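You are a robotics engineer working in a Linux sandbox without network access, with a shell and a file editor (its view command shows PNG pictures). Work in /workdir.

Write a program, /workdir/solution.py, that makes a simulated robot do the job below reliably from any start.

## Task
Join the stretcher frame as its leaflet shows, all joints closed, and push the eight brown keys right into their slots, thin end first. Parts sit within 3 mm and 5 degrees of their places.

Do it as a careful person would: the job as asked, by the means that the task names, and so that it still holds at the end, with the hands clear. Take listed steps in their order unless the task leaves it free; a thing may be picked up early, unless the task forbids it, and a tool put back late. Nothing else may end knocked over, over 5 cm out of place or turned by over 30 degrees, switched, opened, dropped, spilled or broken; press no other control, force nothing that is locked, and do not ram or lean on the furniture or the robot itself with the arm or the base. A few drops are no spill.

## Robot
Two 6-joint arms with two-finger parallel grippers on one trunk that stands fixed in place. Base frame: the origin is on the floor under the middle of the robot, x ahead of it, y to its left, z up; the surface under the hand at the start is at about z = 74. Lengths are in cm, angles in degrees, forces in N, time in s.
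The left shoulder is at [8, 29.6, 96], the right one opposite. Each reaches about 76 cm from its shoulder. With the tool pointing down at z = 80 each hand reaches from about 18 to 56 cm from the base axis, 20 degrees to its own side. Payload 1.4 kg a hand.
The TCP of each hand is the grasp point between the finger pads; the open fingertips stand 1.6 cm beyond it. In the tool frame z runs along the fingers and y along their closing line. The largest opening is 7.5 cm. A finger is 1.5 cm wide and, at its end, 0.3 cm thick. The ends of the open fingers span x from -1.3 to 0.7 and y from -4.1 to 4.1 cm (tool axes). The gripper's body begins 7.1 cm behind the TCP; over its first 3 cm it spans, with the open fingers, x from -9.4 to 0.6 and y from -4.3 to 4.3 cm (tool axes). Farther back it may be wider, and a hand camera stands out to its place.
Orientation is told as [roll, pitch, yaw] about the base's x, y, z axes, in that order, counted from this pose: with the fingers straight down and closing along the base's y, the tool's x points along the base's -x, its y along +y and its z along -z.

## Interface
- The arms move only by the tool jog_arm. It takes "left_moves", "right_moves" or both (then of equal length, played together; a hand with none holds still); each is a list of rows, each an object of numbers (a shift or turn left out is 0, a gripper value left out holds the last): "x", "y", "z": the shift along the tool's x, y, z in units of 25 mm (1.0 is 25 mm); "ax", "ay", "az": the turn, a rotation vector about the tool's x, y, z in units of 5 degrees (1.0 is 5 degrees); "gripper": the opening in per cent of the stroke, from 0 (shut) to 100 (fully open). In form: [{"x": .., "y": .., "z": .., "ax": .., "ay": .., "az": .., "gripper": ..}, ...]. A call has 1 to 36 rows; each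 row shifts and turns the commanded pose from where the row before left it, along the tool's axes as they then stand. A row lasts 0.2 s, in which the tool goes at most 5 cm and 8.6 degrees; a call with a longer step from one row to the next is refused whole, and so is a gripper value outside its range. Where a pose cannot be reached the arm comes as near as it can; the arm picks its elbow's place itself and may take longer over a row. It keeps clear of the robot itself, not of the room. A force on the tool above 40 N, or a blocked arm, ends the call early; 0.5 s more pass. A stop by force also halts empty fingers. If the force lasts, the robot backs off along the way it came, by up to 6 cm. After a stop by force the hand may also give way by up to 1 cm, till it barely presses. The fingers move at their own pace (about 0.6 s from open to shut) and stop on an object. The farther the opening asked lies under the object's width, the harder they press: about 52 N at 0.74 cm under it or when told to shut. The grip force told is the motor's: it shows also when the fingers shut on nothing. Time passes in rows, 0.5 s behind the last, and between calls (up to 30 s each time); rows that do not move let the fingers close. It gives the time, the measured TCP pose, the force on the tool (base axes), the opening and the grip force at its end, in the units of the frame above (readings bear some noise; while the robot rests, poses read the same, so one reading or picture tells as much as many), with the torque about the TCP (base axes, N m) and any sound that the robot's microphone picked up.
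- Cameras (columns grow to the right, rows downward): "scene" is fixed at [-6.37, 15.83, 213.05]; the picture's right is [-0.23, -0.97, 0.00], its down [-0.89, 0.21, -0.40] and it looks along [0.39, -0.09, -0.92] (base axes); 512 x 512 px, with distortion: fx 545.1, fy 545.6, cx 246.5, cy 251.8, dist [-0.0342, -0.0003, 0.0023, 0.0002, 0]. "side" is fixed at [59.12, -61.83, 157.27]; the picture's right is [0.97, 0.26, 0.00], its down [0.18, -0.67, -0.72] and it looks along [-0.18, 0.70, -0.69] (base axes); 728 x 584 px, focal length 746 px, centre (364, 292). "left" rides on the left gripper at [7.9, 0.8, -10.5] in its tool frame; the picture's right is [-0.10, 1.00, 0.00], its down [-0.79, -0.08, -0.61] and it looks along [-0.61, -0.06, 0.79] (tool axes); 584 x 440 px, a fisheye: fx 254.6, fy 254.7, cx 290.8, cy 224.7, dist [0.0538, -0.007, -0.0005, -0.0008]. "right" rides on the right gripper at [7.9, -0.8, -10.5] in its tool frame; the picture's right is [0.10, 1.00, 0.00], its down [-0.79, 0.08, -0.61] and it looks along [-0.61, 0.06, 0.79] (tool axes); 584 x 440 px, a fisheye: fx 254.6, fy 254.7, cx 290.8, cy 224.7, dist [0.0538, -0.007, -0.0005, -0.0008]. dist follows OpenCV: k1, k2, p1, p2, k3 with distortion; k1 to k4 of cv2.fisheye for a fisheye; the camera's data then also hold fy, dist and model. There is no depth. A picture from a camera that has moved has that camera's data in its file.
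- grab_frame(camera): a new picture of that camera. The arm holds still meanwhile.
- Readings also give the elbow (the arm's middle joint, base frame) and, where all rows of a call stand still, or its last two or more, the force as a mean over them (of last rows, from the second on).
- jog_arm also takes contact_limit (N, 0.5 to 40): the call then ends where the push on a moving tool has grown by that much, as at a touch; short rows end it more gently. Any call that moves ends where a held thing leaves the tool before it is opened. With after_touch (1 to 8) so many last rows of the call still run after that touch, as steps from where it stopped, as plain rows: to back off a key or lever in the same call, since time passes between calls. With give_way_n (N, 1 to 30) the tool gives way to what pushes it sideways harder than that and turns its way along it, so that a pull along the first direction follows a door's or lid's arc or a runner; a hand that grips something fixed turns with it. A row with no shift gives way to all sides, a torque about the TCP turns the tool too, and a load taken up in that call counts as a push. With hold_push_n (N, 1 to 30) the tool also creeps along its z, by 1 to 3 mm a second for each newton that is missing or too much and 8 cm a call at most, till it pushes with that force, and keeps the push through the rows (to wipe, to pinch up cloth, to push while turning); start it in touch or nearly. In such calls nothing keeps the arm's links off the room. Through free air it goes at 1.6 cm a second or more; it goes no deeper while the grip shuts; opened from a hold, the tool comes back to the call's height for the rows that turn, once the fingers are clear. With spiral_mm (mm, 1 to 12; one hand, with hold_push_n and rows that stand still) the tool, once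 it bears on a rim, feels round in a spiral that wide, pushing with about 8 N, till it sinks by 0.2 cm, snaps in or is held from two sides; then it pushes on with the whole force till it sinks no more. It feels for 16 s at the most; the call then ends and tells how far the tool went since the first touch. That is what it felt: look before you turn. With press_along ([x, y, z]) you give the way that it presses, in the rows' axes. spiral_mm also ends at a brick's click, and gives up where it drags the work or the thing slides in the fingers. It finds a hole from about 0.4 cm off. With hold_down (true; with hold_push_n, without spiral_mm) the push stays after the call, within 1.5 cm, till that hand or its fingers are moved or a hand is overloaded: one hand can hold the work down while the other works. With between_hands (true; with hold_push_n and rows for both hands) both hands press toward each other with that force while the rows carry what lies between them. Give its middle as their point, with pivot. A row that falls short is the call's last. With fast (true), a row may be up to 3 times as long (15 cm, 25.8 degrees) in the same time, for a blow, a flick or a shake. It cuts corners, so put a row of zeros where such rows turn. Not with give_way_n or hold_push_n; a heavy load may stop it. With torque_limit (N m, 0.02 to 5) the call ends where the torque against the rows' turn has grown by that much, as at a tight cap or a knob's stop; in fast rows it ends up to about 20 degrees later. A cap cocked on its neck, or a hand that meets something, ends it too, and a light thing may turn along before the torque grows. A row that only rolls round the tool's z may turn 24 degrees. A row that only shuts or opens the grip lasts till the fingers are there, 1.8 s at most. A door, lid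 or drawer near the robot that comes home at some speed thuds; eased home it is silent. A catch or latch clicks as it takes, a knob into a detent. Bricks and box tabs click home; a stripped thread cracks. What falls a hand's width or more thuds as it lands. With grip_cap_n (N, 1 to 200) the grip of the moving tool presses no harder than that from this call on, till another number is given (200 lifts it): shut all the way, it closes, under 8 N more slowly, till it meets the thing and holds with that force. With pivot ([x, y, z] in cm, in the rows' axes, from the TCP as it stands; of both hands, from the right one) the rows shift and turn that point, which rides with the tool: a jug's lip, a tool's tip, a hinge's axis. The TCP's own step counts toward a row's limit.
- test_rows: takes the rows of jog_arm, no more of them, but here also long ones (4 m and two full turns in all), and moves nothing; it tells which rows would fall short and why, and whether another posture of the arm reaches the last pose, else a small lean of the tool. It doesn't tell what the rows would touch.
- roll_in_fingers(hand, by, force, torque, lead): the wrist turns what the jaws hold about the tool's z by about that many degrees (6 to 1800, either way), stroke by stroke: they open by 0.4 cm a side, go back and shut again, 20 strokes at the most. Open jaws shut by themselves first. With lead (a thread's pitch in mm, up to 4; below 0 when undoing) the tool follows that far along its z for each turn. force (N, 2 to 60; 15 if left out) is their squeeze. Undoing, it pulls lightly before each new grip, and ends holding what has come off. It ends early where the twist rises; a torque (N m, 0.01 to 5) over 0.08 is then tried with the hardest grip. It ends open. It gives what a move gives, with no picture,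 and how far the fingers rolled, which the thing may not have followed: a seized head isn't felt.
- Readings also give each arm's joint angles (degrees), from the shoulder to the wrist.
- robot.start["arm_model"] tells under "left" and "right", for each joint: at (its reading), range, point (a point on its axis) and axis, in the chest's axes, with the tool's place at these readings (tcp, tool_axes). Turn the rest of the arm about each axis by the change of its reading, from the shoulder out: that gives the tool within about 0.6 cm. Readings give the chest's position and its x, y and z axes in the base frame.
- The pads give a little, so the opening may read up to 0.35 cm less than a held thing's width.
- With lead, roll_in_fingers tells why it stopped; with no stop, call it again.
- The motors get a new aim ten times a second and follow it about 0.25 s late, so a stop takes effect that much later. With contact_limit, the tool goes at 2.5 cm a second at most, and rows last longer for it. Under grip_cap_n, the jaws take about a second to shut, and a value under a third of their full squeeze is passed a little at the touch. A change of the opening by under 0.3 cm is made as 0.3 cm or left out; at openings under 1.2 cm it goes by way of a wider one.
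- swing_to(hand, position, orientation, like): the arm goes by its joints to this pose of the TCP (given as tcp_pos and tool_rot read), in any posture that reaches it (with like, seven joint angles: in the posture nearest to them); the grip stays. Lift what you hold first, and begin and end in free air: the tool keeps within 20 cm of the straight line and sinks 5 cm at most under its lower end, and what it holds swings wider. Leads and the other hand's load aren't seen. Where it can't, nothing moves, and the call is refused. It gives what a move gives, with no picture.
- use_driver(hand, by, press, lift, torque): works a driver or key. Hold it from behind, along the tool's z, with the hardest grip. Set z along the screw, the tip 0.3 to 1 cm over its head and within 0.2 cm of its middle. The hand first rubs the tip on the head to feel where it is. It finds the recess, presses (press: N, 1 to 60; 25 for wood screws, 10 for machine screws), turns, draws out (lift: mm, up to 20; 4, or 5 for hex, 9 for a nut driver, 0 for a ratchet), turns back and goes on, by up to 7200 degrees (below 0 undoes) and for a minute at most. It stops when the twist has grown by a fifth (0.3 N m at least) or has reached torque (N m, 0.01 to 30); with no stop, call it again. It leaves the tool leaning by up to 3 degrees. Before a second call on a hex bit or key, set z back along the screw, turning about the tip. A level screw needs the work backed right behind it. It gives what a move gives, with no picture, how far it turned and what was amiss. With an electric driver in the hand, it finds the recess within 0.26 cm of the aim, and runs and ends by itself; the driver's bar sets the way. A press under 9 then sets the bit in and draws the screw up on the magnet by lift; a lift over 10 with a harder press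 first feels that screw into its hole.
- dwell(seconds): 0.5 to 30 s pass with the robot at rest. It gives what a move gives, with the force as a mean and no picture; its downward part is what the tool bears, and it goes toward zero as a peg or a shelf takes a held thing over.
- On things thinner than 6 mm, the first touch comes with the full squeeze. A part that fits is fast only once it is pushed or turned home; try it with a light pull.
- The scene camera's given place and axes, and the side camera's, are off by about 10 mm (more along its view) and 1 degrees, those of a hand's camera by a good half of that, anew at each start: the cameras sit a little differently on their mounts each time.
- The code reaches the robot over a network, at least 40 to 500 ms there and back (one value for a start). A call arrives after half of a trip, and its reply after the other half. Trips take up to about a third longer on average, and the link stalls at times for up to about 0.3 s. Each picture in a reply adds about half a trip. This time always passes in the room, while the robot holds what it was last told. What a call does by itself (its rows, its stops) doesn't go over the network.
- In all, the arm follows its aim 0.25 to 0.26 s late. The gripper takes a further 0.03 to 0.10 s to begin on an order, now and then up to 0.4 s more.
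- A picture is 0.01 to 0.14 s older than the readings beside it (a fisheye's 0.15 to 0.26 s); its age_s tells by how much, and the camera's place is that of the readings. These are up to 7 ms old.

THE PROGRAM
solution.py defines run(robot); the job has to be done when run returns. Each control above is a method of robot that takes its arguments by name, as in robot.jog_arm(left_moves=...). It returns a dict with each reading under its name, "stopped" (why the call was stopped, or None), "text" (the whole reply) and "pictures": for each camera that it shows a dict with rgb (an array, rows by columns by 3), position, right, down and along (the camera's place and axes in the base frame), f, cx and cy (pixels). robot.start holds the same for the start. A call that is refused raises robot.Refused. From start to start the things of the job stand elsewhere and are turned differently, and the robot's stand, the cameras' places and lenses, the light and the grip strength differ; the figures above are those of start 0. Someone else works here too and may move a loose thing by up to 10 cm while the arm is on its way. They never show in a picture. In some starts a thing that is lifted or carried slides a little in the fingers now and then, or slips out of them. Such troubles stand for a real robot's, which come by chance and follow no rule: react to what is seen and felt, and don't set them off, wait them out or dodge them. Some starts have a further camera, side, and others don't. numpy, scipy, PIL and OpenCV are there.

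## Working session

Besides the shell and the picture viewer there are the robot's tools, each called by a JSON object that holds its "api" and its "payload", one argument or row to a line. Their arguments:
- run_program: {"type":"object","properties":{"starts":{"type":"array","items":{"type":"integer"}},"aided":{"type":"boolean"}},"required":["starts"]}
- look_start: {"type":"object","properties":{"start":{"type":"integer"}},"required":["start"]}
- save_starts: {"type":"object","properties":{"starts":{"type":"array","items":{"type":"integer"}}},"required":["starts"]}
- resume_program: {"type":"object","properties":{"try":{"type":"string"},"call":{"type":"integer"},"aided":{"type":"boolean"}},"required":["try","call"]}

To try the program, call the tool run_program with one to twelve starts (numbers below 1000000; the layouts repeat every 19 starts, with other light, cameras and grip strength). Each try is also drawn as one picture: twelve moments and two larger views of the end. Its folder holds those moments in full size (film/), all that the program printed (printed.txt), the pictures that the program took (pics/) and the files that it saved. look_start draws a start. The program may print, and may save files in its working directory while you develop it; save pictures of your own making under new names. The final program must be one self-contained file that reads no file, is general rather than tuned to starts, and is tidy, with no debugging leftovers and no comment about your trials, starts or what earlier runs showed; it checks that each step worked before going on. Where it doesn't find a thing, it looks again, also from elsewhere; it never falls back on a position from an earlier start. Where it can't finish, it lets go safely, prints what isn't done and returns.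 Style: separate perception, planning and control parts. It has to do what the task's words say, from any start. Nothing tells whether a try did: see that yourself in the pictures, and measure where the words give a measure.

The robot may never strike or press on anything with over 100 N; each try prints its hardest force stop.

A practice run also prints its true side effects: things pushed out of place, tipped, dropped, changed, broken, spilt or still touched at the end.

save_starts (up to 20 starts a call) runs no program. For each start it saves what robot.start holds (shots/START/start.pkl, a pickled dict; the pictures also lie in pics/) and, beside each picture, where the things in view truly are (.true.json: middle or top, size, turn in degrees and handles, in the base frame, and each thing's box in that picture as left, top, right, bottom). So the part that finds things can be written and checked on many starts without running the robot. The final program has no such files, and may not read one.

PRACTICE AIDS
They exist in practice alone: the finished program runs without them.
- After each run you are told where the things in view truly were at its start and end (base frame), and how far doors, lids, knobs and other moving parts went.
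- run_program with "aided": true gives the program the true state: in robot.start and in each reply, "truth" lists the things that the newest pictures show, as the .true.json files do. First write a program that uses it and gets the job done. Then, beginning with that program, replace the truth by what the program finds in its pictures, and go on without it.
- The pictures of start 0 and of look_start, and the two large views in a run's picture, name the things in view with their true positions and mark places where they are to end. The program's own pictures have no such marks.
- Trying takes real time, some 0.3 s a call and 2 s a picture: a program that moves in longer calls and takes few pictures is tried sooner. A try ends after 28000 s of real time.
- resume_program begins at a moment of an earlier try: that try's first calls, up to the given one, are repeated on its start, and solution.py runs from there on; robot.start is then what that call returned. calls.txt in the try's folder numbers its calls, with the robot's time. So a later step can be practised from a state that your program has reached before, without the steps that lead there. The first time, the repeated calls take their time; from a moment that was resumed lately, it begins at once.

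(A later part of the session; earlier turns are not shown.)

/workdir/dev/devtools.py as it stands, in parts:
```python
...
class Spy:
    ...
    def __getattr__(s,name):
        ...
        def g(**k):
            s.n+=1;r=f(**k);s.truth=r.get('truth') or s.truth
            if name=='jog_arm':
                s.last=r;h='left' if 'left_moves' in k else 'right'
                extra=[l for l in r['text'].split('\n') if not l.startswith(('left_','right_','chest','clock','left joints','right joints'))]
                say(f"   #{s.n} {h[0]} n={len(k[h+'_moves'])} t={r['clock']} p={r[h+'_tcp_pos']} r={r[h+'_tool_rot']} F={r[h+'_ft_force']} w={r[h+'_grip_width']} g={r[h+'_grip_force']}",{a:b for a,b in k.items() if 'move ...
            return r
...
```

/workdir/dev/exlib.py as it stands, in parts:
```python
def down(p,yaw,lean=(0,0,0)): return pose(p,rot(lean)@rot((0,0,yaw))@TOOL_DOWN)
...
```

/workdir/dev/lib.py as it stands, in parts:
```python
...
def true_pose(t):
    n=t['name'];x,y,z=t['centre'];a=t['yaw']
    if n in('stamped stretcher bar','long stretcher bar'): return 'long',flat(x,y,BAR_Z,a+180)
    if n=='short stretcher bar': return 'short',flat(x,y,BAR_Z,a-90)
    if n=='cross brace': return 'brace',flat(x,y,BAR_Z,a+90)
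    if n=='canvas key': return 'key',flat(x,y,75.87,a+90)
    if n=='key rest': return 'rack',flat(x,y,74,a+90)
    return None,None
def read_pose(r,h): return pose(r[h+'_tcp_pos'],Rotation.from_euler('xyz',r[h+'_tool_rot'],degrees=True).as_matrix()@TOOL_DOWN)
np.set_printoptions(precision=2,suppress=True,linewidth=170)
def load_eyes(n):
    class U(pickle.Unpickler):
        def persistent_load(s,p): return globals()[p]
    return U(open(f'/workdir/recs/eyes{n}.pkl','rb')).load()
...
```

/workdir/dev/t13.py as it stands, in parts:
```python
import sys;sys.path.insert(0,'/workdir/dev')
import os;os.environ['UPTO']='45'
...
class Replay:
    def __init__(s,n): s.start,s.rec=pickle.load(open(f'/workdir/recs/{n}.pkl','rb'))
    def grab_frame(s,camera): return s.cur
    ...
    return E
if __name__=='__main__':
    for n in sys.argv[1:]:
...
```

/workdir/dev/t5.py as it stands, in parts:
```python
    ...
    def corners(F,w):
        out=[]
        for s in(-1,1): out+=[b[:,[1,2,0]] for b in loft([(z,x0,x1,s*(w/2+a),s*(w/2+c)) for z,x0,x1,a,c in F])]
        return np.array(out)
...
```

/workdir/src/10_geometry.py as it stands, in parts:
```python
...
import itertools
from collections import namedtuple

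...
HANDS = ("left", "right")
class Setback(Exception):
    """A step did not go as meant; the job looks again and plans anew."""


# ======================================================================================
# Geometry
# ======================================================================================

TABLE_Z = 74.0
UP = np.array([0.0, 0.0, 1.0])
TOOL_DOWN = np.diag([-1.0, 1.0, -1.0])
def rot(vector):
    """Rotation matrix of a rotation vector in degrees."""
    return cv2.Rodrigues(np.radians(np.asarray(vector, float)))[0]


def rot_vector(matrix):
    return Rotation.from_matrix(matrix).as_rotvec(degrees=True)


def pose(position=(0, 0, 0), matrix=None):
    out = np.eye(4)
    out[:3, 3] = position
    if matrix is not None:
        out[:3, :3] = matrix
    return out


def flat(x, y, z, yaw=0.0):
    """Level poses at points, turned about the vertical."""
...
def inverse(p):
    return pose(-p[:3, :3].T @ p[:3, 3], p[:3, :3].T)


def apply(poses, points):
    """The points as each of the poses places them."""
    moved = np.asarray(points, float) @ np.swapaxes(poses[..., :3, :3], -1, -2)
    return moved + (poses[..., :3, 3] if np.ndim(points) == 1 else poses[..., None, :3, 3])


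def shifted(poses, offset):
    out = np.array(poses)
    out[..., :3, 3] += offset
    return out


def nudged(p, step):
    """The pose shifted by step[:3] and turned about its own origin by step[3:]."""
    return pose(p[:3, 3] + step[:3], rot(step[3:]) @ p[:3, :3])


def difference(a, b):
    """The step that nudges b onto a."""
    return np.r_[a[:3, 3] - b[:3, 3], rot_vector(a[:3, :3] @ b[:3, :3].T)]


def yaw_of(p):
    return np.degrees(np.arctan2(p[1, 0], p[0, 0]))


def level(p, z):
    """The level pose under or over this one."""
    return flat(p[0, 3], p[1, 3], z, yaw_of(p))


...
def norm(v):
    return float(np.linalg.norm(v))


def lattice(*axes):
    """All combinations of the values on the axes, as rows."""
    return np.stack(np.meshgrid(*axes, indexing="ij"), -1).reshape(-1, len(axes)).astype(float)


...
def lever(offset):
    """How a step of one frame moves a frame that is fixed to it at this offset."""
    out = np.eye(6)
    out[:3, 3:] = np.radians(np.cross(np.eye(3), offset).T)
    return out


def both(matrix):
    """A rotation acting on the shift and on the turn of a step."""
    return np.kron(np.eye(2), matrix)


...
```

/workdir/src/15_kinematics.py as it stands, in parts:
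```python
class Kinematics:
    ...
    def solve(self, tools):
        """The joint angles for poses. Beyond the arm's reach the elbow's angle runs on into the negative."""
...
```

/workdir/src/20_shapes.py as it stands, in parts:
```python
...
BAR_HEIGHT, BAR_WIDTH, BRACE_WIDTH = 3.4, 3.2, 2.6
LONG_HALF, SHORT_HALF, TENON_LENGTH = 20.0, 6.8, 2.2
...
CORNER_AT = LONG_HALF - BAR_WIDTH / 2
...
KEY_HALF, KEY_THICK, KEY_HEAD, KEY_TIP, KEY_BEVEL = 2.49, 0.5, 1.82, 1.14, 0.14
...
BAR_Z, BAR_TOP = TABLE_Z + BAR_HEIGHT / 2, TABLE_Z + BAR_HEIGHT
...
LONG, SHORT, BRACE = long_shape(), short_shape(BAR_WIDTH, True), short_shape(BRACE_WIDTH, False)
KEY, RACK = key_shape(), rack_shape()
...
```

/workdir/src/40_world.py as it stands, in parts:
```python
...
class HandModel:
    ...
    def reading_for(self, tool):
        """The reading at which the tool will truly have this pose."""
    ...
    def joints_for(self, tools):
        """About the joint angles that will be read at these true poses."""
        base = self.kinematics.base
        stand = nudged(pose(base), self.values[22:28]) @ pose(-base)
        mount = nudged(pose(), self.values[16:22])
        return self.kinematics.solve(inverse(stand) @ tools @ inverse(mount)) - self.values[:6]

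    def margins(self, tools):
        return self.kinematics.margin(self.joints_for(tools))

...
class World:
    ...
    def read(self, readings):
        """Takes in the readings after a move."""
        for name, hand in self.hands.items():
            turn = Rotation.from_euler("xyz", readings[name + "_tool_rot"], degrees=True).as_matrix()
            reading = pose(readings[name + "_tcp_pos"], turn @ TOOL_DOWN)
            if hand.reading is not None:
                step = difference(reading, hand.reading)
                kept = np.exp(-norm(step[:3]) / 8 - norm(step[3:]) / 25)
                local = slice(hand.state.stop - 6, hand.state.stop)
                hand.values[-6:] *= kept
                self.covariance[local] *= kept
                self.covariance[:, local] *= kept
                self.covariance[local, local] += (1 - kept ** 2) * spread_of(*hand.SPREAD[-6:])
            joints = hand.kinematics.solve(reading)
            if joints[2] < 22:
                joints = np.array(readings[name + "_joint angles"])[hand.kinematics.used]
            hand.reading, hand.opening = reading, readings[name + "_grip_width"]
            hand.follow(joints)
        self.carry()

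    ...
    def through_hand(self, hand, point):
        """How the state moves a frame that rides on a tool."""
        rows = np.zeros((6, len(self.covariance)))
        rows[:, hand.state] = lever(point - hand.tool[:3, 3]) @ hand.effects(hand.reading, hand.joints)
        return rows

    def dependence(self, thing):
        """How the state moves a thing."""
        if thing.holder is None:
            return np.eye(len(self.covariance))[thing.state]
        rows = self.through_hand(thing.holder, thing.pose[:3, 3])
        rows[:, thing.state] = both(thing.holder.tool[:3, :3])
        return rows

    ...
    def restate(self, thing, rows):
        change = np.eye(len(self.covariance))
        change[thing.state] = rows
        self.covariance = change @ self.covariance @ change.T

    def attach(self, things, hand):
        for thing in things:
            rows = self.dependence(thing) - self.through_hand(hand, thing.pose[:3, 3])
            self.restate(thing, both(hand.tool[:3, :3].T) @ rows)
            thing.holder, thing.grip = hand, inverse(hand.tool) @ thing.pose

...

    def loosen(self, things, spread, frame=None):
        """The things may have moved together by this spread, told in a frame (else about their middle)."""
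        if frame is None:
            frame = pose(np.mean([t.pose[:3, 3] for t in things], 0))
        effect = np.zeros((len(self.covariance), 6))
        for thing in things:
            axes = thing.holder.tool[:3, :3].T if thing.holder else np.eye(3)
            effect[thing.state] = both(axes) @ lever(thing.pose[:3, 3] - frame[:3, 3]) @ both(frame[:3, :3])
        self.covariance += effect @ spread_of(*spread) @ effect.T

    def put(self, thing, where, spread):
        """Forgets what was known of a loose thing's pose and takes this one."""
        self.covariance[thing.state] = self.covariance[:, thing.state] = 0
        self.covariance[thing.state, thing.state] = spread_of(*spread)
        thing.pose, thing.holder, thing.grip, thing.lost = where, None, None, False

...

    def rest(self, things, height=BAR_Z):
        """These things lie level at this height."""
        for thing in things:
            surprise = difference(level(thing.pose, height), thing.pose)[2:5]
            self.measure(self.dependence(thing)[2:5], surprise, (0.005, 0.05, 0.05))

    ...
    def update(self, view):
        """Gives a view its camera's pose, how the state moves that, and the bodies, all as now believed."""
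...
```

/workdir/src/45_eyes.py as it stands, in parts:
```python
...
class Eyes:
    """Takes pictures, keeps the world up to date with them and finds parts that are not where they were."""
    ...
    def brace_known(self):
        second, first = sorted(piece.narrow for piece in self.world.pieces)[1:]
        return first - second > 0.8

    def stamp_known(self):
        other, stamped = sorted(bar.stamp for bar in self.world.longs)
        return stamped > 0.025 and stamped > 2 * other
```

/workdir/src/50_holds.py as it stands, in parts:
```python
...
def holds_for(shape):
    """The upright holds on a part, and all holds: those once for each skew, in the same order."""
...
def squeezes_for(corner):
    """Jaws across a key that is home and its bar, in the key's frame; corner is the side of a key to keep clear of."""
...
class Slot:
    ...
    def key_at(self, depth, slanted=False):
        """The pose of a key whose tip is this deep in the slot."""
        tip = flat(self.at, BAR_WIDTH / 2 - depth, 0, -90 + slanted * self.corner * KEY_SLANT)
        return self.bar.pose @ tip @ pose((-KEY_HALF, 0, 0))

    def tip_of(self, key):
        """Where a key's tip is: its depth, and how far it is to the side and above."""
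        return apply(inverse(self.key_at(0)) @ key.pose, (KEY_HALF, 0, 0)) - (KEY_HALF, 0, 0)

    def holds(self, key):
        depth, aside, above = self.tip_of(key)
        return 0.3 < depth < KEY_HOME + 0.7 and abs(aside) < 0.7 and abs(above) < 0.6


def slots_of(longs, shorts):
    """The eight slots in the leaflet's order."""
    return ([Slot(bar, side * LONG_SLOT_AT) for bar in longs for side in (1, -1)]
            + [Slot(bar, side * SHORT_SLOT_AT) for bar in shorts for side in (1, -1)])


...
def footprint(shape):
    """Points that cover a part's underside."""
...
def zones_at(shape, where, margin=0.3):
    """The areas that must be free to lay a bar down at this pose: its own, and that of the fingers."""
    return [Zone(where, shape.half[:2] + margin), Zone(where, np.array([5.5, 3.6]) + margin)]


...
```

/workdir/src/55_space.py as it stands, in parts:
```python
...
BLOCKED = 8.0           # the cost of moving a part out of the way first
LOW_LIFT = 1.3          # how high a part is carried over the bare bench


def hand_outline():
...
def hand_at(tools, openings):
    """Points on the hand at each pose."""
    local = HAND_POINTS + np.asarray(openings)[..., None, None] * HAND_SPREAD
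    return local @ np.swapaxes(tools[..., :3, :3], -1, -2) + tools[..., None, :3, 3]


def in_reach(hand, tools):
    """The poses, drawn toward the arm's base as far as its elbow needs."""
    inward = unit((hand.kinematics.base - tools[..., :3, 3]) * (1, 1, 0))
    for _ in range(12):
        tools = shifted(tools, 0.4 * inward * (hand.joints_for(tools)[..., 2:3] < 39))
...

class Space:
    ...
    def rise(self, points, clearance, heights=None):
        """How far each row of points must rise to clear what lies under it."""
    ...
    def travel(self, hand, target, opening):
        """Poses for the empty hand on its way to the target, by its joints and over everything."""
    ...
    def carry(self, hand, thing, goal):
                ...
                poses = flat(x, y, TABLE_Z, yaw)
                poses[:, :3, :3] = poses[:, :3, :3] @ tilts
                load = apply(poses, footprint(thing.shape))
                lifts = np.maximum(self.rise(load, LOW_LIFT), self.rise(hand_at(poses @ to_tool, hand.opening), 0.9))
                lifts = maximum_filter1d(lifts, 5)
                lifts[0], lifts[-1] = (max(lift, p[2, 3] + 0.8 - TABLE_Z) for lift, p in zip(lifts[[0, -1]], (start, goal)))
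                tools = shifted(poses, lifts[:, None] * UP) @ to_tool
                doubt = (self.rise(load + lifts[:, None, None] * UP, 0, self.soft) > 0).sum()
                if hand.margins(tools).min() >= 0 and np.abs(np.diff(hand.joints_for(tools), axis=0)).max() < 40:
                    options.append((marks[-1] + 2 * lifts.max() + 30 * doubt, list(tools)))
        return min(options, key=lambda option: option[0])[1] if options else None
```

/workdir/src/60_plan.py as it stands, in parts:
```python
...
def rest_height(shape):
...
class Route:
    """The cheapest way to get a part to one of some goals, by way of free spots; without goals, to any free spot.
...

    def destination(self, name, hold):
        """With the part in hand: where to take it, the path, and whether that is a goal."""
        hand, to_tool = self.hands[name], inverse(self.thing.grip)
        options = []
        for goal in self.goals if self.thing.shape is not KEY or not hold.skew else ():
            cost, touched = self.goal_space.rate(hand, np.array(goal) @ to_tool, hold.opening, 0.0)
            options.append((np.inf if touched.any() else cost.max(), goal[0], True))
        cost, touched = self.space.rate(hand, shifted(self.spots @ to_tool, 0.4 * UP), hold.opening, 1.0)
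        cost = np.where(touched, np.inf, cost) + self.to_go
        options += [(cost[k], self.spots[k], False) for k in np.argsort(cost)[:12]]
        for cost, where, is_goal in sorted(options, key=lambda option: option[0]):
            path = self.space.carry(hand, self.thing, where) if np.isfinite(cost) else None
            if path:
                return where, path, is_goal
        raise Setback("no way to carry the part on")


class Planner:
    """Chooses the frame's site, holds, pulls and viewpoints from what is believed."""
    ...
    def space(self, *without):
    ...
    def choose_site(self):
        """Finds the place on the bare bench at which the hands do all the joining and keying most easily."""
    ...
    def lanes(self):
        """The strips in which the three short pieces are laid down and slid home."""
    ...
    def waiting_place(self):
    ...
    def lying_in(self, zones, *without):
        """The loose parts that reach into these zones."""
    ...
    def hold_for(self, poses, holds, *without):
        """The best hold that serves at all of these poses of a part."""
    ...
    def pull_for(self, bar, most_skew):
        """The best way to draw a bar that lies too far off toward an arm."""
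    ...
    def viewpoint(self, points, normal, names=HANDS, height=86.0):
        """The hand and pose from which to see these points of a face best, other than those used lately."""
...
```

```bash
cd /workdir && cat > src/70_arm.py <<'EOF'
# ======================================================================================
# Control: one arm
# ======================================================================================

FULL_OPENING, FULL_FORCE = 7.5, 200.0
LEAST_ELBOW = 33.0


class Arm:
    """Moves one tool to true poses; it keeps track of the pose that the motors are told to hold."""

    def __init__(self, robot, world, name):
        self.robot, self.world, self.name = robot, world, name
        self.model = world.hands[name]
        self.command = self.model.reading

    @property
    def tool(self):
        return self.model.tool

    @property
    def opening(self):
        return self.model.opening

    @property
    def load(self):
        return next((thing for thing in self.world.things if thing.holder is self.model), None)

    def send(self, rows, **options):
        """Plays rows; it is a setback if the arm stops early or falls short."""
        for first in range(0, len(rows), 36):
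            try:
                reply = self.robot.jog_arm(**{self.name + "_moves": rows[first:first + 36]}, **options)
            except self.robot.Refused as refusal:
                self.command = self.model.reading
                raise Setback(f"a move was refused: {refusal}") from refusal
            self.world.read(reply)
            stopped = reply["stopped"] or next((key for key in reply if "out of reach" in key), None)
            if stopped:
                self.command = self.model.reading
                raise Setback(stopped)

    def play(self, commands, speed, turn, opening=None, **options):
        """Takes the command smoothly through a list of poses, at most speed cm and turn degrees a row."""
        knots = [self.command] + commands
        elbows = self.model.kinematics.solve(np.array(knots))[:, 2]
        if elbows[1:].min() < min(LEAST_ELBOW, elbows[0] - 0.5):
            raise Setback("the arm would be stretched")
        steps = [difference(b, a) for a, b in zip(knots, knots[1:])]
        marks = np.cumsum([0] + [max(norm(s[:3]) / speed, norm(s[3:]) / turn, 1e-6) for s in steps])
        count = int(np.ceil(marks[-1] + min(marks[-1], 3.0)))
        pace = np.minimum(np.minimum(np.arange(1, count + 1), np.arange(count, 0, -1)), 4.0)
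        rows, last = [], self.command
        for mark in np.cumsum(pace) / pace.sum() * marks[-1]:
            k = min(np.searchsorted(marks, mark), len(steps)) - 1
            now = nudged(knots[k], steps[k] * (mark - marks[k]) / (marks[k + 1] - marks[k]))
            local = inverse(last) @ now
            values = np.r_[local[:3, 3] / 2.5, rot_vector(local[:3, :3]) / 5.0]
            rows.append(dict(zip(("x", "y", "z", "ax", "ay", "az"), map(float, values))))
            last = now
        if opening is not None:
            rows[0]["gripper"], options["grip_cap_n"] = 100 * min(opening / FULL_OPENING, 1.0), FULL_FORCE
        self.command = commands[-1]
        self.send(rows, **options)

    def move(self, *tools, speed=3.0, turn=7.0, **options):
        """Goes through true tool poses in free air, on straight lines."""
        lead = difference(self.command, self.model.reading)
        if norm(lead[:3]) > 0.6 or norm(lead[3:]) > 2.0:
            self.command = self.model.reading
        self.play([self.model.reading_for(tool) for tool in tools], speed, turn, **options)

    def nudge(self, step, speed=1.0, **options):
        """Shifts and turns the command by a step in the base frame."""
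        self.play([nudged(self.command, np.r_[step, np.zeros(6 - len(step))])], speed, 3.0, **options)

    def steer(self, tool, speed=1.0, shift=0.06, turn=0.3, tries=3, **options):
        """Goes straight to a true pose close by, and works off what the joints' friction leaves."""
        wanted = self.model.reading_for(tool)
        for share in [1.0] + [0.9] * (tries - 1):
            left = difference(wanted, self.model.reading)
            if norm(left[:3]) < shift and norm(left[3:]) < turn:
                break
            self.nudge(share * left, speed, **options)

    def relax(self):
        """Takes back most of the push with which the hand leans on something."""
        lead = difference(self.command, self.model.reading)[:3]
        if norm(lead) > 0.35:
            self.nudge(-lead * (1 - 0.25 / norm(lead)))

    def wiggle(self, step):
        """Shifts the command slowly while it swings a little up and down."""
        count = max(int(round(norm(step) / 0.16)), 2)
        swings = [0.18 * (-1) ** k for k in range(count - 1)] + [0.0]
        self.play([shifted(self.command, step * k / count + swing * UP) for k, swing in enumerate(swings, 1)], 0.15, 3.0)

    def grip(self, opening, force=FULL_FORCE):
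        """Sets the opening; with opening 0 it squeezes with that force. Gives the opening reached."""
        row = {"gripper": 100 * min(opening / FULL_OPENING, 1.0)}
        self.send([row] + [{"x": 0.0}] * (5 if force < FULL_FORCE else 1), grip_cap_n=force)
        return self.opening


EOF
cat > src/75_skills.py <<'EOF'
# ======================================================================================
# Control: looking, taking, laying down, sliding and keying
# ======================================================================================

PARKED = {"left": pose((18, 52, 97), TOOL_DOWN), "right": pose((18, -52, 97), TOOL_DOWN)}
KEY_GRIP, LIGHT_GRIP, SQUEEZE = 12.0, 3.0, 25.0
TOUCH = 18.0            # a rise in force that friction alone doesn't give
LOWEST_TIP = TABLE_Z + 0.15


def backed_off(tool, height):
    """The tool drawn back along its fingers till their tips are at this height."""
    lowest = hand_at(tool, 4.0)[:, 2].min()
    return tool @ pose((0, 0, -max(height - lowest, 0) / max(-tool[2, 2], 0.5)))


def top_of(thing):
    return thing.pose[2, 3] + thing.shape.half[2]


class Skills:
    """The single acts of the job. Each checks its outcome and raises a Setback if that is wrong."""

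    def __init__(self, robot, planner):
        self.planner, self.eyes, self.world = planner, planner.eyes, planner.world
        self.arms = {name: Arm(robot, self.world, name) for name in HANDS}

    def park(self, *names):
        """Takes hands to the robot's sides, out of the way and out of the fixed camera's view."""
        for arm in map(self.arms.get, names):
            if norm(arm.tool[:3, 3] - PARKED[arm.name][:3, 3]) < 6:
                continue
            if self.eyes.terrain is None:
                arm.move(PARKED[arm.name])
            else:
                arm.move(*self.planner.space().travel(arm.model, PARKED[arm.name], arm.opening))

    def reach(self, name, tool, opening):
        """Brings an empty hand to a pose."""
        self.park(*(other for other in HANDS if other != name))
        arm = self.arms[name]
        arm.move(*self.planner.space().travel(arm.model, tool, opening), opening=opening)
        return arm

    def survey(self):
        self.park(*HANDS)
        self.eyes.survey()

    def view(self, points, normal=UP, names=HANDS, height=86.0):
        """Looks at points of a face with a hand's camera."""
        name, tool = self.planner.viewpoint(points, normal, names, height)
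        self.reach(name, tool, FULL_OPENING)
        self.eyes.look(name)

    def hover(self, name, opening, thing, over, tolerance):
        """Brings a hand to the pose that over() gives for the thing, and corrects it by what the camera shows."""
        planned = thing.pose
        arm = self.reach(name, shifted(over(), 1.5 * UP), opening)
        for again in (False, True, True):
            self.eyes.look(name)
            moved = difference(thing.pose, planned)
            if thing.lost or norm(moved[:3]) > 1.2 or norm(moved[3:]) > 10:
                raise Setback("the part has moved")
            off = norm(difference(over(), arm.tool)[:2])
            arm.steer(over(), shift=0.1, turn=0.5)
            if off < (2 if again else 1) * tolerance:
                break
        return arm

    def descend(self, arm, tool, tolerance):
        arm.steer(tool, speed=0.8, shift=tolerance, turn=0.6, contact_limit=TOUCH)
        if norm(difference(tool, arm.tool)[:3]) > 0.4:
            raise Setback("the fingers are blocked")

    def take(self, thing, name, hold):
        """Closes a hand on a part."""
        is_key = thing.shape is KEY
        height = top_of(thing) + 0.6
        if thing in self.planner.joined and is_key:
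            height = BAR_TOP + 0.3
        arm = self.hover(name, hold.opening, thing, lambda: backed_off(thing.pose @ hold.tool, height),
                         0.0 if is_key else 0.3)
        tool = thing.pose @ hold.tool
        self.descend(arm, shifted(tool, max(LOWEST_TIP - hand_at(tool, hold.opening)[:, 2].min(), 0) * UP),
                     0.07 if is_key else 0.15)
        arm.grip(0, KEY_GRIP if is_key else FULL_FORCE)
        self.world.attach(thing, arm.model, (0.05, 0.05, 0.04, 1, 1, 3) if is_key else (0.08, 0.05, 0.08, 1, 0.5, 0.5))
        self.check_grip(arm)
        return arm

    @staticmethod
    def grips(arm):
        width = 2 * arm.load.shape.corners[0, :, 1].max()
        return -0.5 < arm.opening - width < 0.45

    def check_grip(self, arm):
        if not self.grips(arm):
            raise Setback("the part is not between the fingers")

    def look_at_load(self, arm):
        """Sees how the part lies in the fingers; it may have slid."""
        self.check_grip(arm)
        self.world.loosen([arm.load], (0.08, 0.02, 0.08, 0.4, 1.5, 0.4), arm.tool)
        self.eyes.look(arm.name)

    def lift(self, arm):
        tool = shifted(arm.tool, (1.5 if arm.load.shape is KEY else 0.9) * UP)
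        arm.move(in_reach(arm.model, tool), speed=0.8)
        self.look_at_load(arm)

    def carry(self, arm, path):
        arm.move(*path, speed=2.5, turn=6.0)
        self.look_at_load(arm)

    def lay(self, arm, where):
        """Lowers the part in the hand to a pose on the bench and lets go."""
        thing = arm.load
        tool = where @ inverse(thing.grip)
        tool = shifted(tool, max(LOWEST_TIP - hand_at(tool, arm.opening)[:, 2].min(), 0.04) * UP)
        arm.steer(shifted(tool, max(thing.pose[2, 3] - where[2, 3], 0.5) * UP), shift=0.1, turn=0.4, tries=2)
        arm.steer(tool, speed=0.8, shift=0.12, turn=0.6, tries=2, contact_limit=TOUCH)
        self.let_go(arm)
        self.world.loosen([thing], (0.15, 0.15, 0.2, 2, 2, 3 if thing.shape is KEY else 0.7))
        self.world.rest([thing], rest_height(thing.shape))
        self.withdraw(arm, top_of(thing))

    def let_go(self, arm, gap=1.3):
        arm.grip(arm.opening + gap)
        self.world.detach(arm.load)

    def withdraw(self, arm, top):
        """Draws the fingers back from a part, and sees how it lies."""
        arm.move(backed_off(arm.tool, top + 1.5), speed=1.5)
        self.eyes.look(arm.name)

    def pull(self, bar, plan):
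        """Lays the shut fingers over a bar's far edge and draws it nearer."""
        arm = self.hover(plan.name, 0.0, bar, lambda: shifted(bar.pose @ plan.hold.tool, 1.3 * UP), 0.2)
        way = -np.sign(plan.hold.skew) * bar.pose[:3, 1]
        arm.nudge(-1.3 * UP, 0.5)
        self.world.put(bar, plan.result, (1, 1, 0.003, 0.02, 0.02, 6))
        arm.nudge(0.5 * way - 1.3 * UP, 0.4)
        arm.nudge(plan.length * way, 0.6)
        arm.nudge(5 * UP)
        self.eyes.look(arm.name)

    def jolt(self, frame):
        """Something has touched the frame: it may have moved as a whole, and each bar with its keys."""
        groups = [[part for part in group if not part.holder] for group in frame.groups()]
        self.world.loosen(sum(groups, []), (0.15, 0.15, 0, 0, 0, 0.4))
        for group in filter(None, groups):
            self.world.loosen(group, (0.1, 0.1, 0, 0, 0, 0.4))

    def slide(self, frame, bar, grasp, overshoot):
        """Slides a bar that lies before its joints home along the bench."""
        arm = self.take(bar, grasp.name, grasp.hold)
        self.eyes.look(arm.name)
        for gap in (TENON_LENGTH + 0.4, TENON_LENGTH + 0.3, 1.1, -overshoot):
            if gap > frame.misfit(bar).gap + (0.5 if gap > TENON_LENGTH else 0) and gap > 0:
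                continue
            arm.steer(shifted(frame.place_of(bar, gap), 0.03 * UP) @ inverse(bar.grip), speed=0.6, turn=0.2)
            self.jolt(frame)
            self.world.loosen([bar], (0.04, 0.02, 0.04, 0.2, 0.4, 0.2), arm.tool)
            self.eyes.look(arm.name)
            if frame.stamped.lost or frame.misfit(bar).gap > max(gap, 0) + 0.6:
                arm.steer(level(shifted(bar.pose, frame.stamped.pose[:3, 1]), bar.pose[2, 3]) @ inverse(bar.grip))
                raise Setback("a tenon does not go in")
        arm.relax()
        self.let_go(arm)
        self.world.loosen([bar], (0.08, 0.08, 0.1, 1, 1, 0.4))
        self.world.rest([bar], BAR_Z)
        self.withdraw(arm, BAR_TOP)

    def aim(self, arm, slot, above):
        """Brings the tip of the key in the hand to just before its slot."""
        key = arm.load
        for _ in range(3):
            where = shifted(slot.key_at(-0.35, True), above * UP)
            step = apply(where, (KEY_HALF, 0, 0)) - apply(key.pose, (KEY_HALF, 0, 0))
            if norm(step) < 0.08:
                break
            arm.steer(shifted(arm.tool, step), speed=0.3, shift=0.05)
            self.eyes.look(arm.name)

    def advance(self, arm, frame, slot, depth):
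        """Works the key in the hand along its slot; gives whether it got there."""
        key = arm.load
        arm.wiggle((depth - slot.tip_of(key)[0]) * slot.key_at(0, True)[:3, 0])
        self.jolt(frame)
        self.world.loosen([key], (0.05, 0.02, 0.05, 0.5, 2, 0.5), arm.tool)
        self.eyes.look(arm.name)
        self.check_grip(arm)
        return slot.tip_of(key)[0] > depth - 0.45

    def enter(self, arm, frame, slot):
        """Puts the key in the hand part way into its slot; a light grip lets it follow the slot."""
        key = arm.load
        if slot.tip_of(key)[0] < 0:
            ready = slot.key_at(KEY_READY, True)
            arm.steer(shifted(ready, (key.pose[2, 3] - ready[2, 3]) * UP) @ inverse(key.grip), shift=0.15, turn=1, tries=2)
            self.descend(arm, ready @ inverse(key.grip), 0.1)
        arm.grip(0, LIGHT_GRIP)
        self.look_at_load(arm)
        for above in (0.07, -0.12, 0.26):
            if slot.tip_of(key)[0] < 0.3:
                self.aim(arm, slot, above)
                if not self.advance(arm, frame, slot, 0.8):
                    arm.wiggle(-1.2 * key.pose[:3, 0])
                    self.look_at_load(arm)
                    continue
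            if self.advance(arm, frame, slot, KEY_ENTRY + 0.15) or self.advance(arm, frame, slot, KEY_ENTRY):
                break
        if slot.tip_of(key)[0] < 0.3:
            raise Setback("a key does not go in")
        arm.relax()
        self.let_go(arm, 0.6)
        self.world.loosen([key], (0.05, 0.05, 0.05, 1, 2, 2))
        self.withdraw(arm, BAR_TOP)

    def squeeze(self, frame, slot, key, grasp):
        """Closes the jaws across a key and its bar, which pushes the key home without moving the bar."""
        spare = (KEY_HOME - slot.tip_of(key)[0]) / 2

        def tool(back):
            return slot.key_at(KEY_HOME) @ pose((-back, 0, 0)) @ grasp.hold.tool

        arm = self.hover(grasp.name, FULL_OPENING, slot.bar, lambda: backed_off(tool(spare), BAR_TOP + 0.5), 0.15)
        self.descend(arm, tool(spare), 0.1)
        arm.steer(tool(0), speed=0.4, tries=1)
        arm.grip(0, 2 * LIGHT_GRIP)
        span = arm.grip(0, SQUEEZE)
        arm.grip(span + 1.0)
        self.jolt(frame)
        if span > KEY_SPAN - 0.5:
            depth = min(KEY_HOME + KEY_SPAN - span * abs(grasp.hold.tool[0, 1]), KEY_HOME)
            self.world.tie(key, slot.bar, slot.key_at(depth), (0.06, 0.06, 0.03, 1, 1, 2))
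        self.withdraw(arm, BAR_TOP)

    def recover(self, frame):
        """After a setback: puts down whatever a hand still holds, and raises the hands."""
        for arm in self.arms.values():
            thing = arm.load
            if thing and not self.grips(arm):
                self.world.detach(thing)
                thing.lost = True
                arm.grip(max(arm.opening, 2 * thing.shape.half[1]) + 0.8)
            elif thing:
                self.put_down(arm, frame)
            if hand_at(arm.tool, arm.opening)[:, 2].min() < BAR_TOP + 1:
                if frame:
                    self.jolt(frame)
                self.withdraw(arm, BAR_TOP)

    def put_down(self, arm, frame):
        thing = arm.load
        keyed = frame and thing.shape is KEY and any(slot.holds(thing) for slot in frame.slots)
        if not keyed and thing.pose[2, 3] > rest_height(thing.shape) + 0.35:
            try:
                where, path, _ = Route(self.planner, thing).destination(arm.name, False)
                self.carry(arm, path)
                return self.lay(arm, where)
            except Setback:
                if not self.grips(arm):
                    raise
                drop = self.planner.space(thing).rise(apply(thing.pose, footprint(thing.shape)), 0.0)
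                arm.nudge(min(drop, 0) * UP)
        arm.relax()
        self.let_go(arm, 0.8)
        self.world.loosen([thing], (0.3, 0.3, 0.3, 3, 3, 3))
        if not keyed:
            self.world.rest([thing], rest_height(thing.shape))


EOF
cat > src/65_frame.py <<'EOF'
Misfit = namedtuple("Misfit", "aside gap turn")


class Frame:
    """How far the frame is joined, judged from the believed poses."""

    def __init__(self, world):
        self.keys = world.keys
        self.closing, self.stamped = sorted(world.longs, key=lambda bar: bar.stamp)
        *shorts, brace = sorted(world.pieces, key=lambda piece: piece.shape is BRACE)
        self.homes = {}
        for bars, choices in ((shorts, itertools.permutations(SHORT_HOMES)), ([brace], zip(BRACE_HOMES))):
            self.homes.update(zip(bars, min(choices, key=lambda homes: sum(map(self.distance, bars, homes)))))
        self.pieces = list(self.homes)
        self.homes[self.closing] = CLOSING_HOME
        self.slots = slots_of([self.stamped, self.closing], sorted(shorts, key=lambda bar: self.homes[bar][0, 3]))

    def distance(self, bar, home):
        step = difference(bar.pose, self.stamped.pose @ home)
        return np.sqrt(norm(step[:2]) + 0.15 * abs(step[5]))

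    def place_of(self, bar, gap):
        """A bar's pose this far from home."""
        return level(self.stamped.pose, BAR_Z) @ shifted(self.homes[bar], (0, gap, 0))

    def misfit(self, bar):
        return Misfit(*difference(inverse(self.stamped.pose) @ bar.pose, self.homes[bar])[[0, 1, 5]])

    def lined_up(self, bar, most_gap):
        aside, gap, turn = self.misfit(bar)
        return abs(aside) < 1.5 and -0.6 < gap < most_gap and abs(turn) < 8

    def entered(self, bar):
        return self.lined_up(bar, TENON_LENGTH - 0.3)

    def seated(self, piece):
        """Whether a piece is in its mortise, with its other tenon where the closing bar will meet it."""
        aside, gap, turn = self.misfit(piece)
        return self.entered(piece) and gap < 0.4 and abs(aside - np.radians(turn) * (SHORT_HALF + TENON_LENGTH)) < 0.15

    def openness(self):
        """The widest that a corner's two joints are open together, or how far the frame is out of square."""
        aside, gap, turn = self.misfit(self.closing)
        return max(gap + abs(np.radians(turn)) * CORNER_AT, abs(aside))

    def key_in(self, slot):
        return next((key for key in self.keys if not key.lost and slot.holds(key)), None)

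    def groups(self):
        """The bars that are in the frame, each with its keys."""
        bars = [self.stamped] + list(filter(self.entered, self.homes))
        return [[bar] + [key for key in map(self.key_in, (s for s in self.slots if s.bar is bar)) if key] for bar in bars]


EOF
cat > src/80_job.py <<'EOF'
# ======================================================================================
# The job
# ======================================================================================

MOST_STEPS = 160
SURE_FACING = 1.5


class Job:
    """Does, step by step, the first thing on the leaflet that is not yet seen to be done."""

    def __init__(self, robot):
        self.eyes = Eyes(robot)
        self.world, self.planner = self.eyes.world, Planner(self.eyes)
        self.skills = Skills(robot, self.planner)
        self.tries = Counter()
        self.frame = None           # known once the stamped bar lies at the site
        self.checked = False        # nothing was touched since the last look over the whole frame

    def may_try(self, limit, *what):
        self.tries[what] += 1
        return self.tries[what] <= limit

    def run(self):
        try:
            for _ in range(MOST_STEPS):
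                try:
                    self.skills.recover(self.frame)
                    if not (self.find_parts() or self.get_acquainted() or self.join() or self.key_up() or self.check()):
                        break
                except Setback as setback:
                    self.note(setback)
        except GiveUp as reason:
            print("Stopped:", reason)
        self.finish()

    def note(self, setback):
        if not self.may_try(40, "setback"):
            raise GiveUp(setback)

    def find_parts(self):
        """Looks for a lost part: where it last was, from the fixed camera, and then all over the bench."""
        for thing in self.world.all:
            if thing.lost and self.may_try(16, "find", thing):
                turn = self.tries["find", thing]
                near = thing if thing.pose is not None else self.world.rack
                if turn % 4 == 2 or self.eyes.terrain is None:
                    self.skills.survey()
                elif turn in (1, 3, 7) and near.pose is not None:
                    self.skills.view(apply(level(near.pose, TABLE_Z), lattice((-8, 0, 8), (-8, 0, 8), [0])), height=88.0)
                else:
                    areas = lattice((38, 58), (-25, -5, 15, 35, 50), [TABLE_Z])
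                    self.skills.view(areas[7 * turn % len(areas)] + lattice((-8, 0, 8), (-8, 0, 8), [0]), height=90.0)
                for other in self.world.things:
                    del self.tries["find", other]
                return True
            if thing.lost and thing.shape is not KEY:
                raise GiveUp("a part can't be found")
        return False

    def get_acquainted(self):
        """Looks closely at the parts with both hands, which also shows the arms' errors; then chooses the site."""
        world, eyes = self.world, self.eyes
        if self.planner.site is not None:
            return False
        for name, things in (("right", world.keys), ("left", world.longs + world.pieces)):
            if self.may_try(3, "first looks", name):
                points = np.array([thing.pose[:3, 3] for thing in things if not thing.lost] or [world.rack.pose[:3, 3]])
                self.skills.view(points, names=[name], height=92.0 - 2 * self.tries["first looks", name])
                return True
        for thing in world.longs + world.pieces:
            known = eyes.stamp_known() if thing.shape is LONG else eyes.brace_known()
            if not known and self.may_try(2, "kind", thing):
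                self.skills.view(apply(thing.pose, footprint(thing.shape) * (1, 1, -1)))
                return True
            if self.see_holes(thing, "first"):
                return True
        self.skills.survey()
        self.planner.choose_site()
        return True

    def see_holes(self, bar, occasion):
        """Looks at the face in which a bar's holes are believed to be, unless they were seen."""
        if bar.shape is BRACE or bar.facing >= SURE_FACING or not self.may_try(3, "holes", bar, occasion):
            return False
        holes = bar.shape.holes[np.abs(bar.shape.holes[:, 0]) < CORNER_AT - 1]
        self.skills.view(apply(bar.pose, holes), bar.pose[:3, 1], height=84.0)
        return True

    def join(self):
        """The stamped bar, the short bars, the brace and the other long bar, in this order."""
        planner, frame = self.planner, Frame(self.world)
        stamped, closing = frame.stamped, frame.closing
        off = difference(stamped.pose, planner.site)
        begun = any(map(frame.entered, frame.pieces)) and self.frame
        placed = begun or (norm(off[:2]) < (2.0 if self.frame else 0.4) and abs(off[5]) < (6 if self.frame else 1.5))
        self.frame, planner.joined = (frame, sum(frame.groups(), [])) if placed else (None, [])
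        if not begun and closing in planner.lying_in(planner.lanes() + zones_at(LONG, planner.site)):
            return self.bring(closing, [[planner.waiting_place()]])
        if not placed:
            return self.bring(stamped, [[planner.site]])
        if not frame.entered(closing):
            if self.see_holes(stamped, "laid"):
                return True
            for piece in frame.pieces:
                if not frame.lined_up(piece, STAGING_GAP + 1.0):
                    return self.bring(piece, [[frame.place_of(piece, STAGING_GAP)]])
                if not frame.entered(piece):
                    return self.see_holes(piece, "laid") or self.slide(piece, 0.05)
            for piece in frame.pieces:
                if not frame.seated(piece) and self.may_try(3, "seat", piece, self.tries["slide", closing]):
                    return self.slide(piece, 0.05)
            if not frame.lined_up(closing, planner.wait - FRAME_DEPTH + 4):
                return self.bring(closing, [[planner.waiting_place()], [frame.place_of(closing, STAGING_GAP + 0.5)]])
            return self.see_holes(closing, "laid") or self.slide(closing, 0.5)
        keyed = all(frame.key_in(slot) for slot in frame.slots)
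        begun = any(frame.key_in(slot) for slot in frame.slots)
        if frame.openness() > (0.5 if begun and not keyed else 0.17) and self.may_try(3, "press", begun, keyed):
            return self.slide(closing, 0.5)
        return False

    def slide(self, bar, overshoot):
        frame = self.frame
        if not self.may_try(12, "slide", bar):
            raise GiveUp("a joint does not close")
        self.checked = False
        way = np.array([frame.place_of(bar, gap) for gap in np.linspace(0, frame.misfit(bar).gap, 4)])
        ends = [Zone(where, np.array([SHORT_HALF if bar.shape is not LONG else LONG_HALF, BAR_WIDTH / 2]) + 0.2)
                for where in way]
        grasp = self.planner.hold_for([bar.pose, way[0]], holds_for(bar.shape)[0], bar)
        blockers = grasp.blockers + self.planner.lying_in(ends, bar, *frame.pieces, frame.closing)
        if blockers:
            return self.bring(blockers[0], clear=zones_at(bar.shape, way[0]) + zones_at(bar.shape, bar.pose, 1.0))
        self.skills.slide(frame, bar, grasp, overshoot)
        return True

    def key_up(self):
        """The keys of the long bars, then those of the short bars."""
        frame, planner = self.frame, self.planner
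        for number, slot in enumerate(frame.slots):
            key = frame.key_in(slot)
            depth = slot.tip_of(key)[0] if key else 0
            spare = [key for key in self.world.keys if not key.lost and key not in planner.joined]
            if depth > KEY_HOME - 0.15 or not (key or spare) or not self.may_try(10, "slot", number):
                continue
            self.checked = False
            if depth > 1.2:
                grasp = planner.hold_for([slot.key_at(KEY_HOME)], squeezes_for(slot.corner), slot.bar, key)
                self.skills.squeeze(frame, slot, key, grasp)
            elif key:
                grasp = planner.hold_for([key.pose, slot.key_at(KEY_ENTRY, True)], holds_for(KEY)[0], *planner.joined)
                self.skills.enter(self.skills.take(key, grasp.name, grasp.hold), frame, slot)
            else:
                key = min(spare, key=lambda k: norm(k.pose[:2, 3] - slot.key_at(0)[:2, 3]) + 20 * k.pose[2, 3]
                          + 30 * self.tries["take", k])
                self.bring(key, [[slot.key_at(KEY_READY, True), slot.key_at(KEY_ENTRY, True)]], slot=slot)
            return True
        return False

    def bring(self, thing, goals=(), clear=(), slot=None):
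        """One step toward getting a part to a goal or, without goals, out of the zones to keep clear."""
        planner, skills = self.planner, self.skills
        if len(clear) > 12:
            raise GiveUp("the parts block each other")
        if goals and thing.shape is not KEY:
            zones = zones_at(thing.shape, goals[0][0])
            for blocker in planner.lying_in(zones, thing):
                return self.bring(blocker, clear=zones)
        route = Route(planner, thing, goals, clear)
        most_skew = max(23 - 7 * self.tries["take", thing], 8)
        plan = route.grasp(most_skew) or planner.pull_for(thing, most_skew)
        if plan.blockers:
            around = [Zone(thing.pose, thing.shape.half[:2] + (2, 5))]
            return self.bring(plan.blockers[0], clear=[*clear, *around])
        if isinstance(plan, Pull):
            skills.pull(thing, plan)
            return True
        self.tries["take", thing] += 1
        arm = skills.take(thing, plan.name, plan.hold)
        skills.lift(arm)
        del self.tries["take", thing]
        where, path, is_goal = route.destination(plan.name, thing.shape is not KEY or not plan.hold.skew)
        skills.carry(arm, path)
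        if is_goal and slot:
            skills.enter(arm, self.frame, slot)
        else:
            skills.lay(arm, where)
        return True

    def check(self):
        """Looks over the finished frame, corner by corner."""
        if self.checked:
            return False
        self.skills.jolt(self.frame)
        for side in (1, -1):
            self.skills.view(apply(self.frame.stamped.pose, lattice(side * np.array([13.2, 18.4]), (1.6, 15.2), [1])))
        self.checked = True
        return True

    def finish(self):
        """Leaves the hands empty and clear, and tells what is not done."""
        for _ in range(3):
            try:
                self.skills.recover(self.frame)
                self.skills.park(*HANDS)
                break
            except Setback:
                continue
        frame = self.frame
        if not frame or not all(map(frame.entered, frame.homes)):
            print("Not done: the frame is not joined, and the keys are not in.")
            return
        missing = sum(not key or slot.tip_of(key)[0] < KEY_HOME - 0.3
                      for slot, key in zip(frame.slots, map(frame.key_in, frame.slots)))
        if frame.openness() > 0.3:
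            print("Not done: a joint is not closed.")
        if missing:
            print(f"Not done: {missing} of the keys are not right in.")


def run(robot):
    Job(robot).run()
EOF
python3 - <<'EOF'
import re
p='/workdir/src/10_geometry.py';s=open(p).read()
s=s.replace("from collections import namedtuple","from collections import Counter, namedtuple")
s=s.replace('''plans anew."""

''','''plans anew."""


class GiveUp(Exception):
    """The job can't be finished."""

''',1)
open(p,'w').write(s)
p='/workdir/src/40_world.py';s=open(p).read()
a=s.index("    def attach(self");b=s.index("    def loosen(self")
s=s[:a]+'''    def attach(self, thing, hand, spread):
        """A hand has closed on a thing; the pads centre it between them and turn it parallel to them."""
        rows = self.dependence(thing) - self.through_hand(hand, thing.pose[:3, 3])
        self.restate(thing, both(hand.tool[:3, :3].T) @ rows)
        grip = inverse(hand.tool) @ thing.pose
        middle = apply(grip, apply(inverse(grip), (0, 0, 1)) * (1, 0, 0))
        turn = np.degrees(np.cross(grip[:3, 1], (0, np.sign(grip[1, 1]), 0)))
        thing.holder, thing.grip = hand, pose(middle * (1, 0, 1), rot(turn)) @ pose(-middle) @ grip
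        self.carry()
        self.loosen([thing], spread + np.abs(np.r_[middle * (0, 0.3, 0), 0.3 * turn]), hand.tool)

    def detach(self, thing):
        self.restate(thing, self.dependence(thing))
        thing.holder = thing.grip = None

    def tie(self, thing, other, where, spread):
        """A thing is known to have this pose by its place on another."""
        self.restate(thing, lever(where[:3, 3] - other.pose[:3, 3]) @ self.dependence(other))
        thing.pose = where
        self.loosen([thing], spread, where)

'''+s[b:]
s=s.replace("def rest(self, things, height=BAR_Z):","def rest(self, things, height):")
open(p,'w').write(s)
p='/workdir/src/60_plan.py';s=open(p).read()
s=s.replace("def destination(self, name, hold):","def destination(self, name, may_finish):")
s=s.replace("for goal in self.goals if self.thing.shape is not KEY or not hold.skew else ():","for goal in self.goals if may_finish else ():")
s=s.replace("np.array(goal) @ to_tool, hold.opening, 0.0)","np.array(goal) @ to_tool, hand.opening + 1.3, 0.0)")
s=s.replace("0.4 * UP), hold.opening, 1.0)","0.4 * UP), hand.opening + 1.3, 1.0)")
open(p,'w').write(s)
p='/workdir/src/55_space.py';s=open(p).read()
s=s.replace("                if hand.margins(tools).min() >= 0 and np.abs(np.diff(hand.joints_for(tools), axis=0)).max() < 40:",
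"                smooth = np.abs(np.diff(hand.joints_for(tools), axis=0)).max() < 40\n                if smooth and hand.margins(tools).min() >= -1 and load[..., 0].min() > NEAREST_X:")
s=s.replace("LOW_LIFT = 1.3          # how high a part is carried over the bare bench\n","LOW_LIFT = 1.3          # how high a part is carried over the bare bench\nNEAREST_X = 18.0        # how near to the robot's stand a carried part may come\n")
open(p,'w').write(s)
EOF
cat > dev/fake.py <<'EOF'
"""Offline test of planner + job logic: perfect arms, no pictures."""
import sys;sys.path.insert(0,'/workdir/dev')
from lib import *
import traceback
class Fake:
    class Refused(Exception): pass
    def __init__(s,W):
        s.W=W;s.p={h:W.hands[h].reading.copy() for h in HANDS};s.w={h:7.5 for h in HANDS};s.n=0;s.rows=0;s.minm=99
    def jog_arm(s,**k):
        s.n+=1;h='left' if 'left_moves' in k else 'right';K=s.W.hands[h].kinematics;stop=None
        for r in k[h+'_moves']:
            s.rows+=1
            v=np.array([r.get(a,0) for a in('x','y','z','ax','ay','az')])
            assert norm(v[:3])<=2 and norm(v[3:])<=1.72,r
            s.p[h]=s.p[h]@pose(2.5*v[:3],rot(5*v[3:]))
            j=K.solve(s.p[h]);m=np.minimum(j-K.range[:,0],K.range[:,1]-j).min()
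            if m<0 or j[2]<32: print('   LIMIT',h,j,s.p[h][:3,3])
            if 'gripper' in r:
                s.w[h]=r['gripper']*.075
                if s.w[h]==0:
                    T=s.W.hands[h].tool
                    if s.mode=='squeeze': s.w[h]=5.7
                    elif s.thing is not None: s.w[h]=2*s.thing.shape.corners[0,:,1].max()-.1
        o={'stopped':stop}
        for a in HANDS:
            o[a+'_tcp_pos']=s.p[a][:3,3];o[a+'_tool_rot']=Rotation.from_matrix(s.p[a][:3,:3]@TOOL_DOWN).as_euler('xyz',degrees=True);o[a+'_grip_width']=s.w[a]
        return o
def pp(p): return f'({p[0,3]:.1f},{p[1,3]:.1f},{yaw_of(p):.0f})'
def nm(W,t): return {LONG:'L',SHORT:'s',BRACE:'b',KEY:'k',RACK:'r'}[t.shape].replace('L','S' if t is max(W.longs,key=lambda b:b.stamp) else 'L')+str(W.all.index(t))
def hd(h):
    z=h.tool[:3,2];return f'at{h.tool[0,3]+1.6*z[0]:.0f} p{np.degrees(np.arcsin(z[0])):.0f} sk{h.skew}'
def go(n,verbose):
    E=load_eyes(n);W=E.world;R=Fake(W);R.mode=None;R.thing=None
    J=Job.__new__(Job);J.eyes,J.world,J.planner=E,W,Planner(E);J.skills=Skills(R,J.planner);J.tries=Counter();J.frame=None;J.checked=False
    looks=[0];ev=[]
    def look(c): looks[0]+=1
    E.look=look;E.survey=lambda:None
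    for b in W.longs+W.pieces:
        if b.facing<1.5:
            tr=[true_pose(t) for t in pickle.load(open(f'/workdir/recs/{n}.pkl','rb'))[1][0][2]['truth']]
            p=min((p for k,p in tr if k),key=lambda p:norm(p[:2,3]-b.pose[:2,3]))
            if p[:3,0]@b.pose[:3,0]<0: b.pose=b.pose@flat(0,0,0,180)
            b.facing=2
    S=J.skills
    def wrapf(name,f):
        o=getattr(S,name)
        def g(*a,**k):
            t=f(*a);ev.append(t)
            if verbose and t: print('  ',t,flush=True)
            return o(*a,**k)
        setattr(S,name,g)
    def tk(t,h,hold): R.mode=None;R.thing=t;return f'{h[0]}:{nm(W,t)}{pp(t.pose)} {hd(hold)}'
    def sq(f,s,k,g): R.mode='squeeze';return f'{g.name[0]}:sq'
    def pl(b,p): R.mode=None;R.thing=None;return f'{p.name[0]}:PULL {nm(W,b)}{pp(b.pose)} {hd(p.hold)} {p.length}'
    wrapf('take',tk);wrapf('squeeze',sq);wrapf('pull',pl);wrapf('lay',lambda a,w:f'>{pp(w)}');wrapf('slide',lambda *a:'slide');wrapf('enter',lambda *a:'>in')
    on=J.note
    def note(e):
        ev.append('SETBACK '+str(e));print('  SETBACK',e,ev[-3:-1],traceback.extract_tb(e.__traceback__)[-1].name,flush=True)
        if J.tries['setback',]>4: raise GiveUp(e)
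        on(e)
    J.note=note
    t=time.time();J.run()
    print(n-19,f'site {pp(J.planner.site)} calls {R.n} looks {looks[0]} rows {R.rows} {time.time()-t:.0f}s takes',sum(':' in e and 'sq' not in e for e in ev),'pulls',sum('PULL' in e for e in ev),'skews',[e.split('sk')[1] for e in ev if ' sk' in e and 'sk0' not in e and 'PULL' not in e],flush=True)
if __name__=='__main__':
    for a in sys.argv[1:]: go(int(a)+19,len(sys.argv)==2)
EOF
cd dev && timeout 500 python3 fake.py 0 2>&1 | tail -70
```

```text
   l:L1(30.6,16.1,-87) at0 p0 sk0
   >(27.8,26.0,-90)
   l:s3(47.8,47.5,-122) at-0 p0 sk0
   >(44.6,50.5,180)
   l:b4(44.3,23.5,174) at-0 p0 sk0
   >(36.2,1.5,180)
   l:s5(49.7,10.2,86) at-0 p-12 sk0
   >(27.8,-10.8,90)
   l:S2(62.8,37.2,76) at-0 p12 sk-15
   >(50.2,26.0,90)
   l:s3(44.7,50.6,-180) at-0 p0 sk0
   >(39.0,44.4,180)
   slide
   l:s3(39.1,44.4,180) at-0 p0 sk0
   r:s5(27.9,-10.8,90) at0 p12 sk0
   >(39.0,7.6,-0)
   slide
   l:s5(39.0,7.6,0) at0 p0 sk0
   l:b4(36.2,1.5,-180) at-0 p0 sk0
   >(39.0,26.0,180)
   slide
   l:b4(39.1,26.0,180) at-0 p0 sk0
   slide
   l:L1(27.9,26.0,-90) at3 p0 sk0
   r:k10(48.9,-6.5,-87) at-2 p0 sk0
   >(41.8,1.5,-0)
   l:k10(41.8,1.4,0) at-2 p0 sk0
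   >in
   l:sq
   r:k12(43.7,-6.8,-87) at-2 p0 sk0
   >(30.6,-7.7,-90)
   l:k12(30.7,-7.7,-90) at-2 p0 sk0
   >in
   l:sq
   r:k8(38.5,-7.1,-87) at-2 p0 sk0
   >(36.2,1.5,180)
   l:k8(36.2,1.4,180) at-2 p0 sk0
   >in
   l:sq
   r:k6(54.1,-6.2,-87) at-2 p0 sk8
   >(30.6,-4.7,90)
   l:k6(30.7,-4.7,90) at-2 p0 sk0
   >in
   l:sq
   r:k13(44.1,-14.8,-87) at-2 p0 sk0
   >(30.6,-7.7,-60)
   l:k13(30.7,-7.7,-60) at-2 p0 sk0
   >in
   l:sq
   r:k7(38.9,-15.1,-87) at-2 p0 sk0
   >(30.6,-7.7,-90)
   l:k7(30.7,-7.7,-90) at-2 p0 sk0
   >in
   l:sq
   r:k11(49.3,-14.5,-87) at-2 p0 sk0
   >(41.8,1.5,-0)
   l:k11(41.8,1.4,0) at-2 p0 sk0
   >in
  SETBACK no hand reaches the part ['l:k11(41.8,1.4,0) at-2 p0 sk0', '>in'] hold_for
  SETBACK no hand reaches the part ['>in', 'SETBACK no hand reaches the part'] hold_for
  SETBACK no hand reaches the part ['SETBACK no hand reaches the part', 'SETBACK no hand reaches the part'] hold_for
  SETBACK no hand reaches the part ['SETBACK no hand reaches the part', 'SETBACK no hand reaches the part'] hold_for
  SETBACK no hand reaches the part ['SETBACK no hand reaches the part', 'SETBACK no hand reaches the part'] hold_for
  SETBACK no hand reaches the part ['SETBACK no hand reaches the part', 'SETBACK no hand reaches the part'] hold_for
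Stopped: no hand reaches the part
Not done: 2 of the keys are not right in.
0 site (50.2,26.0,90) calls 354 looks 201 rows 2940 22s takes 26 pulls 0 skews ['-15', '8']
```

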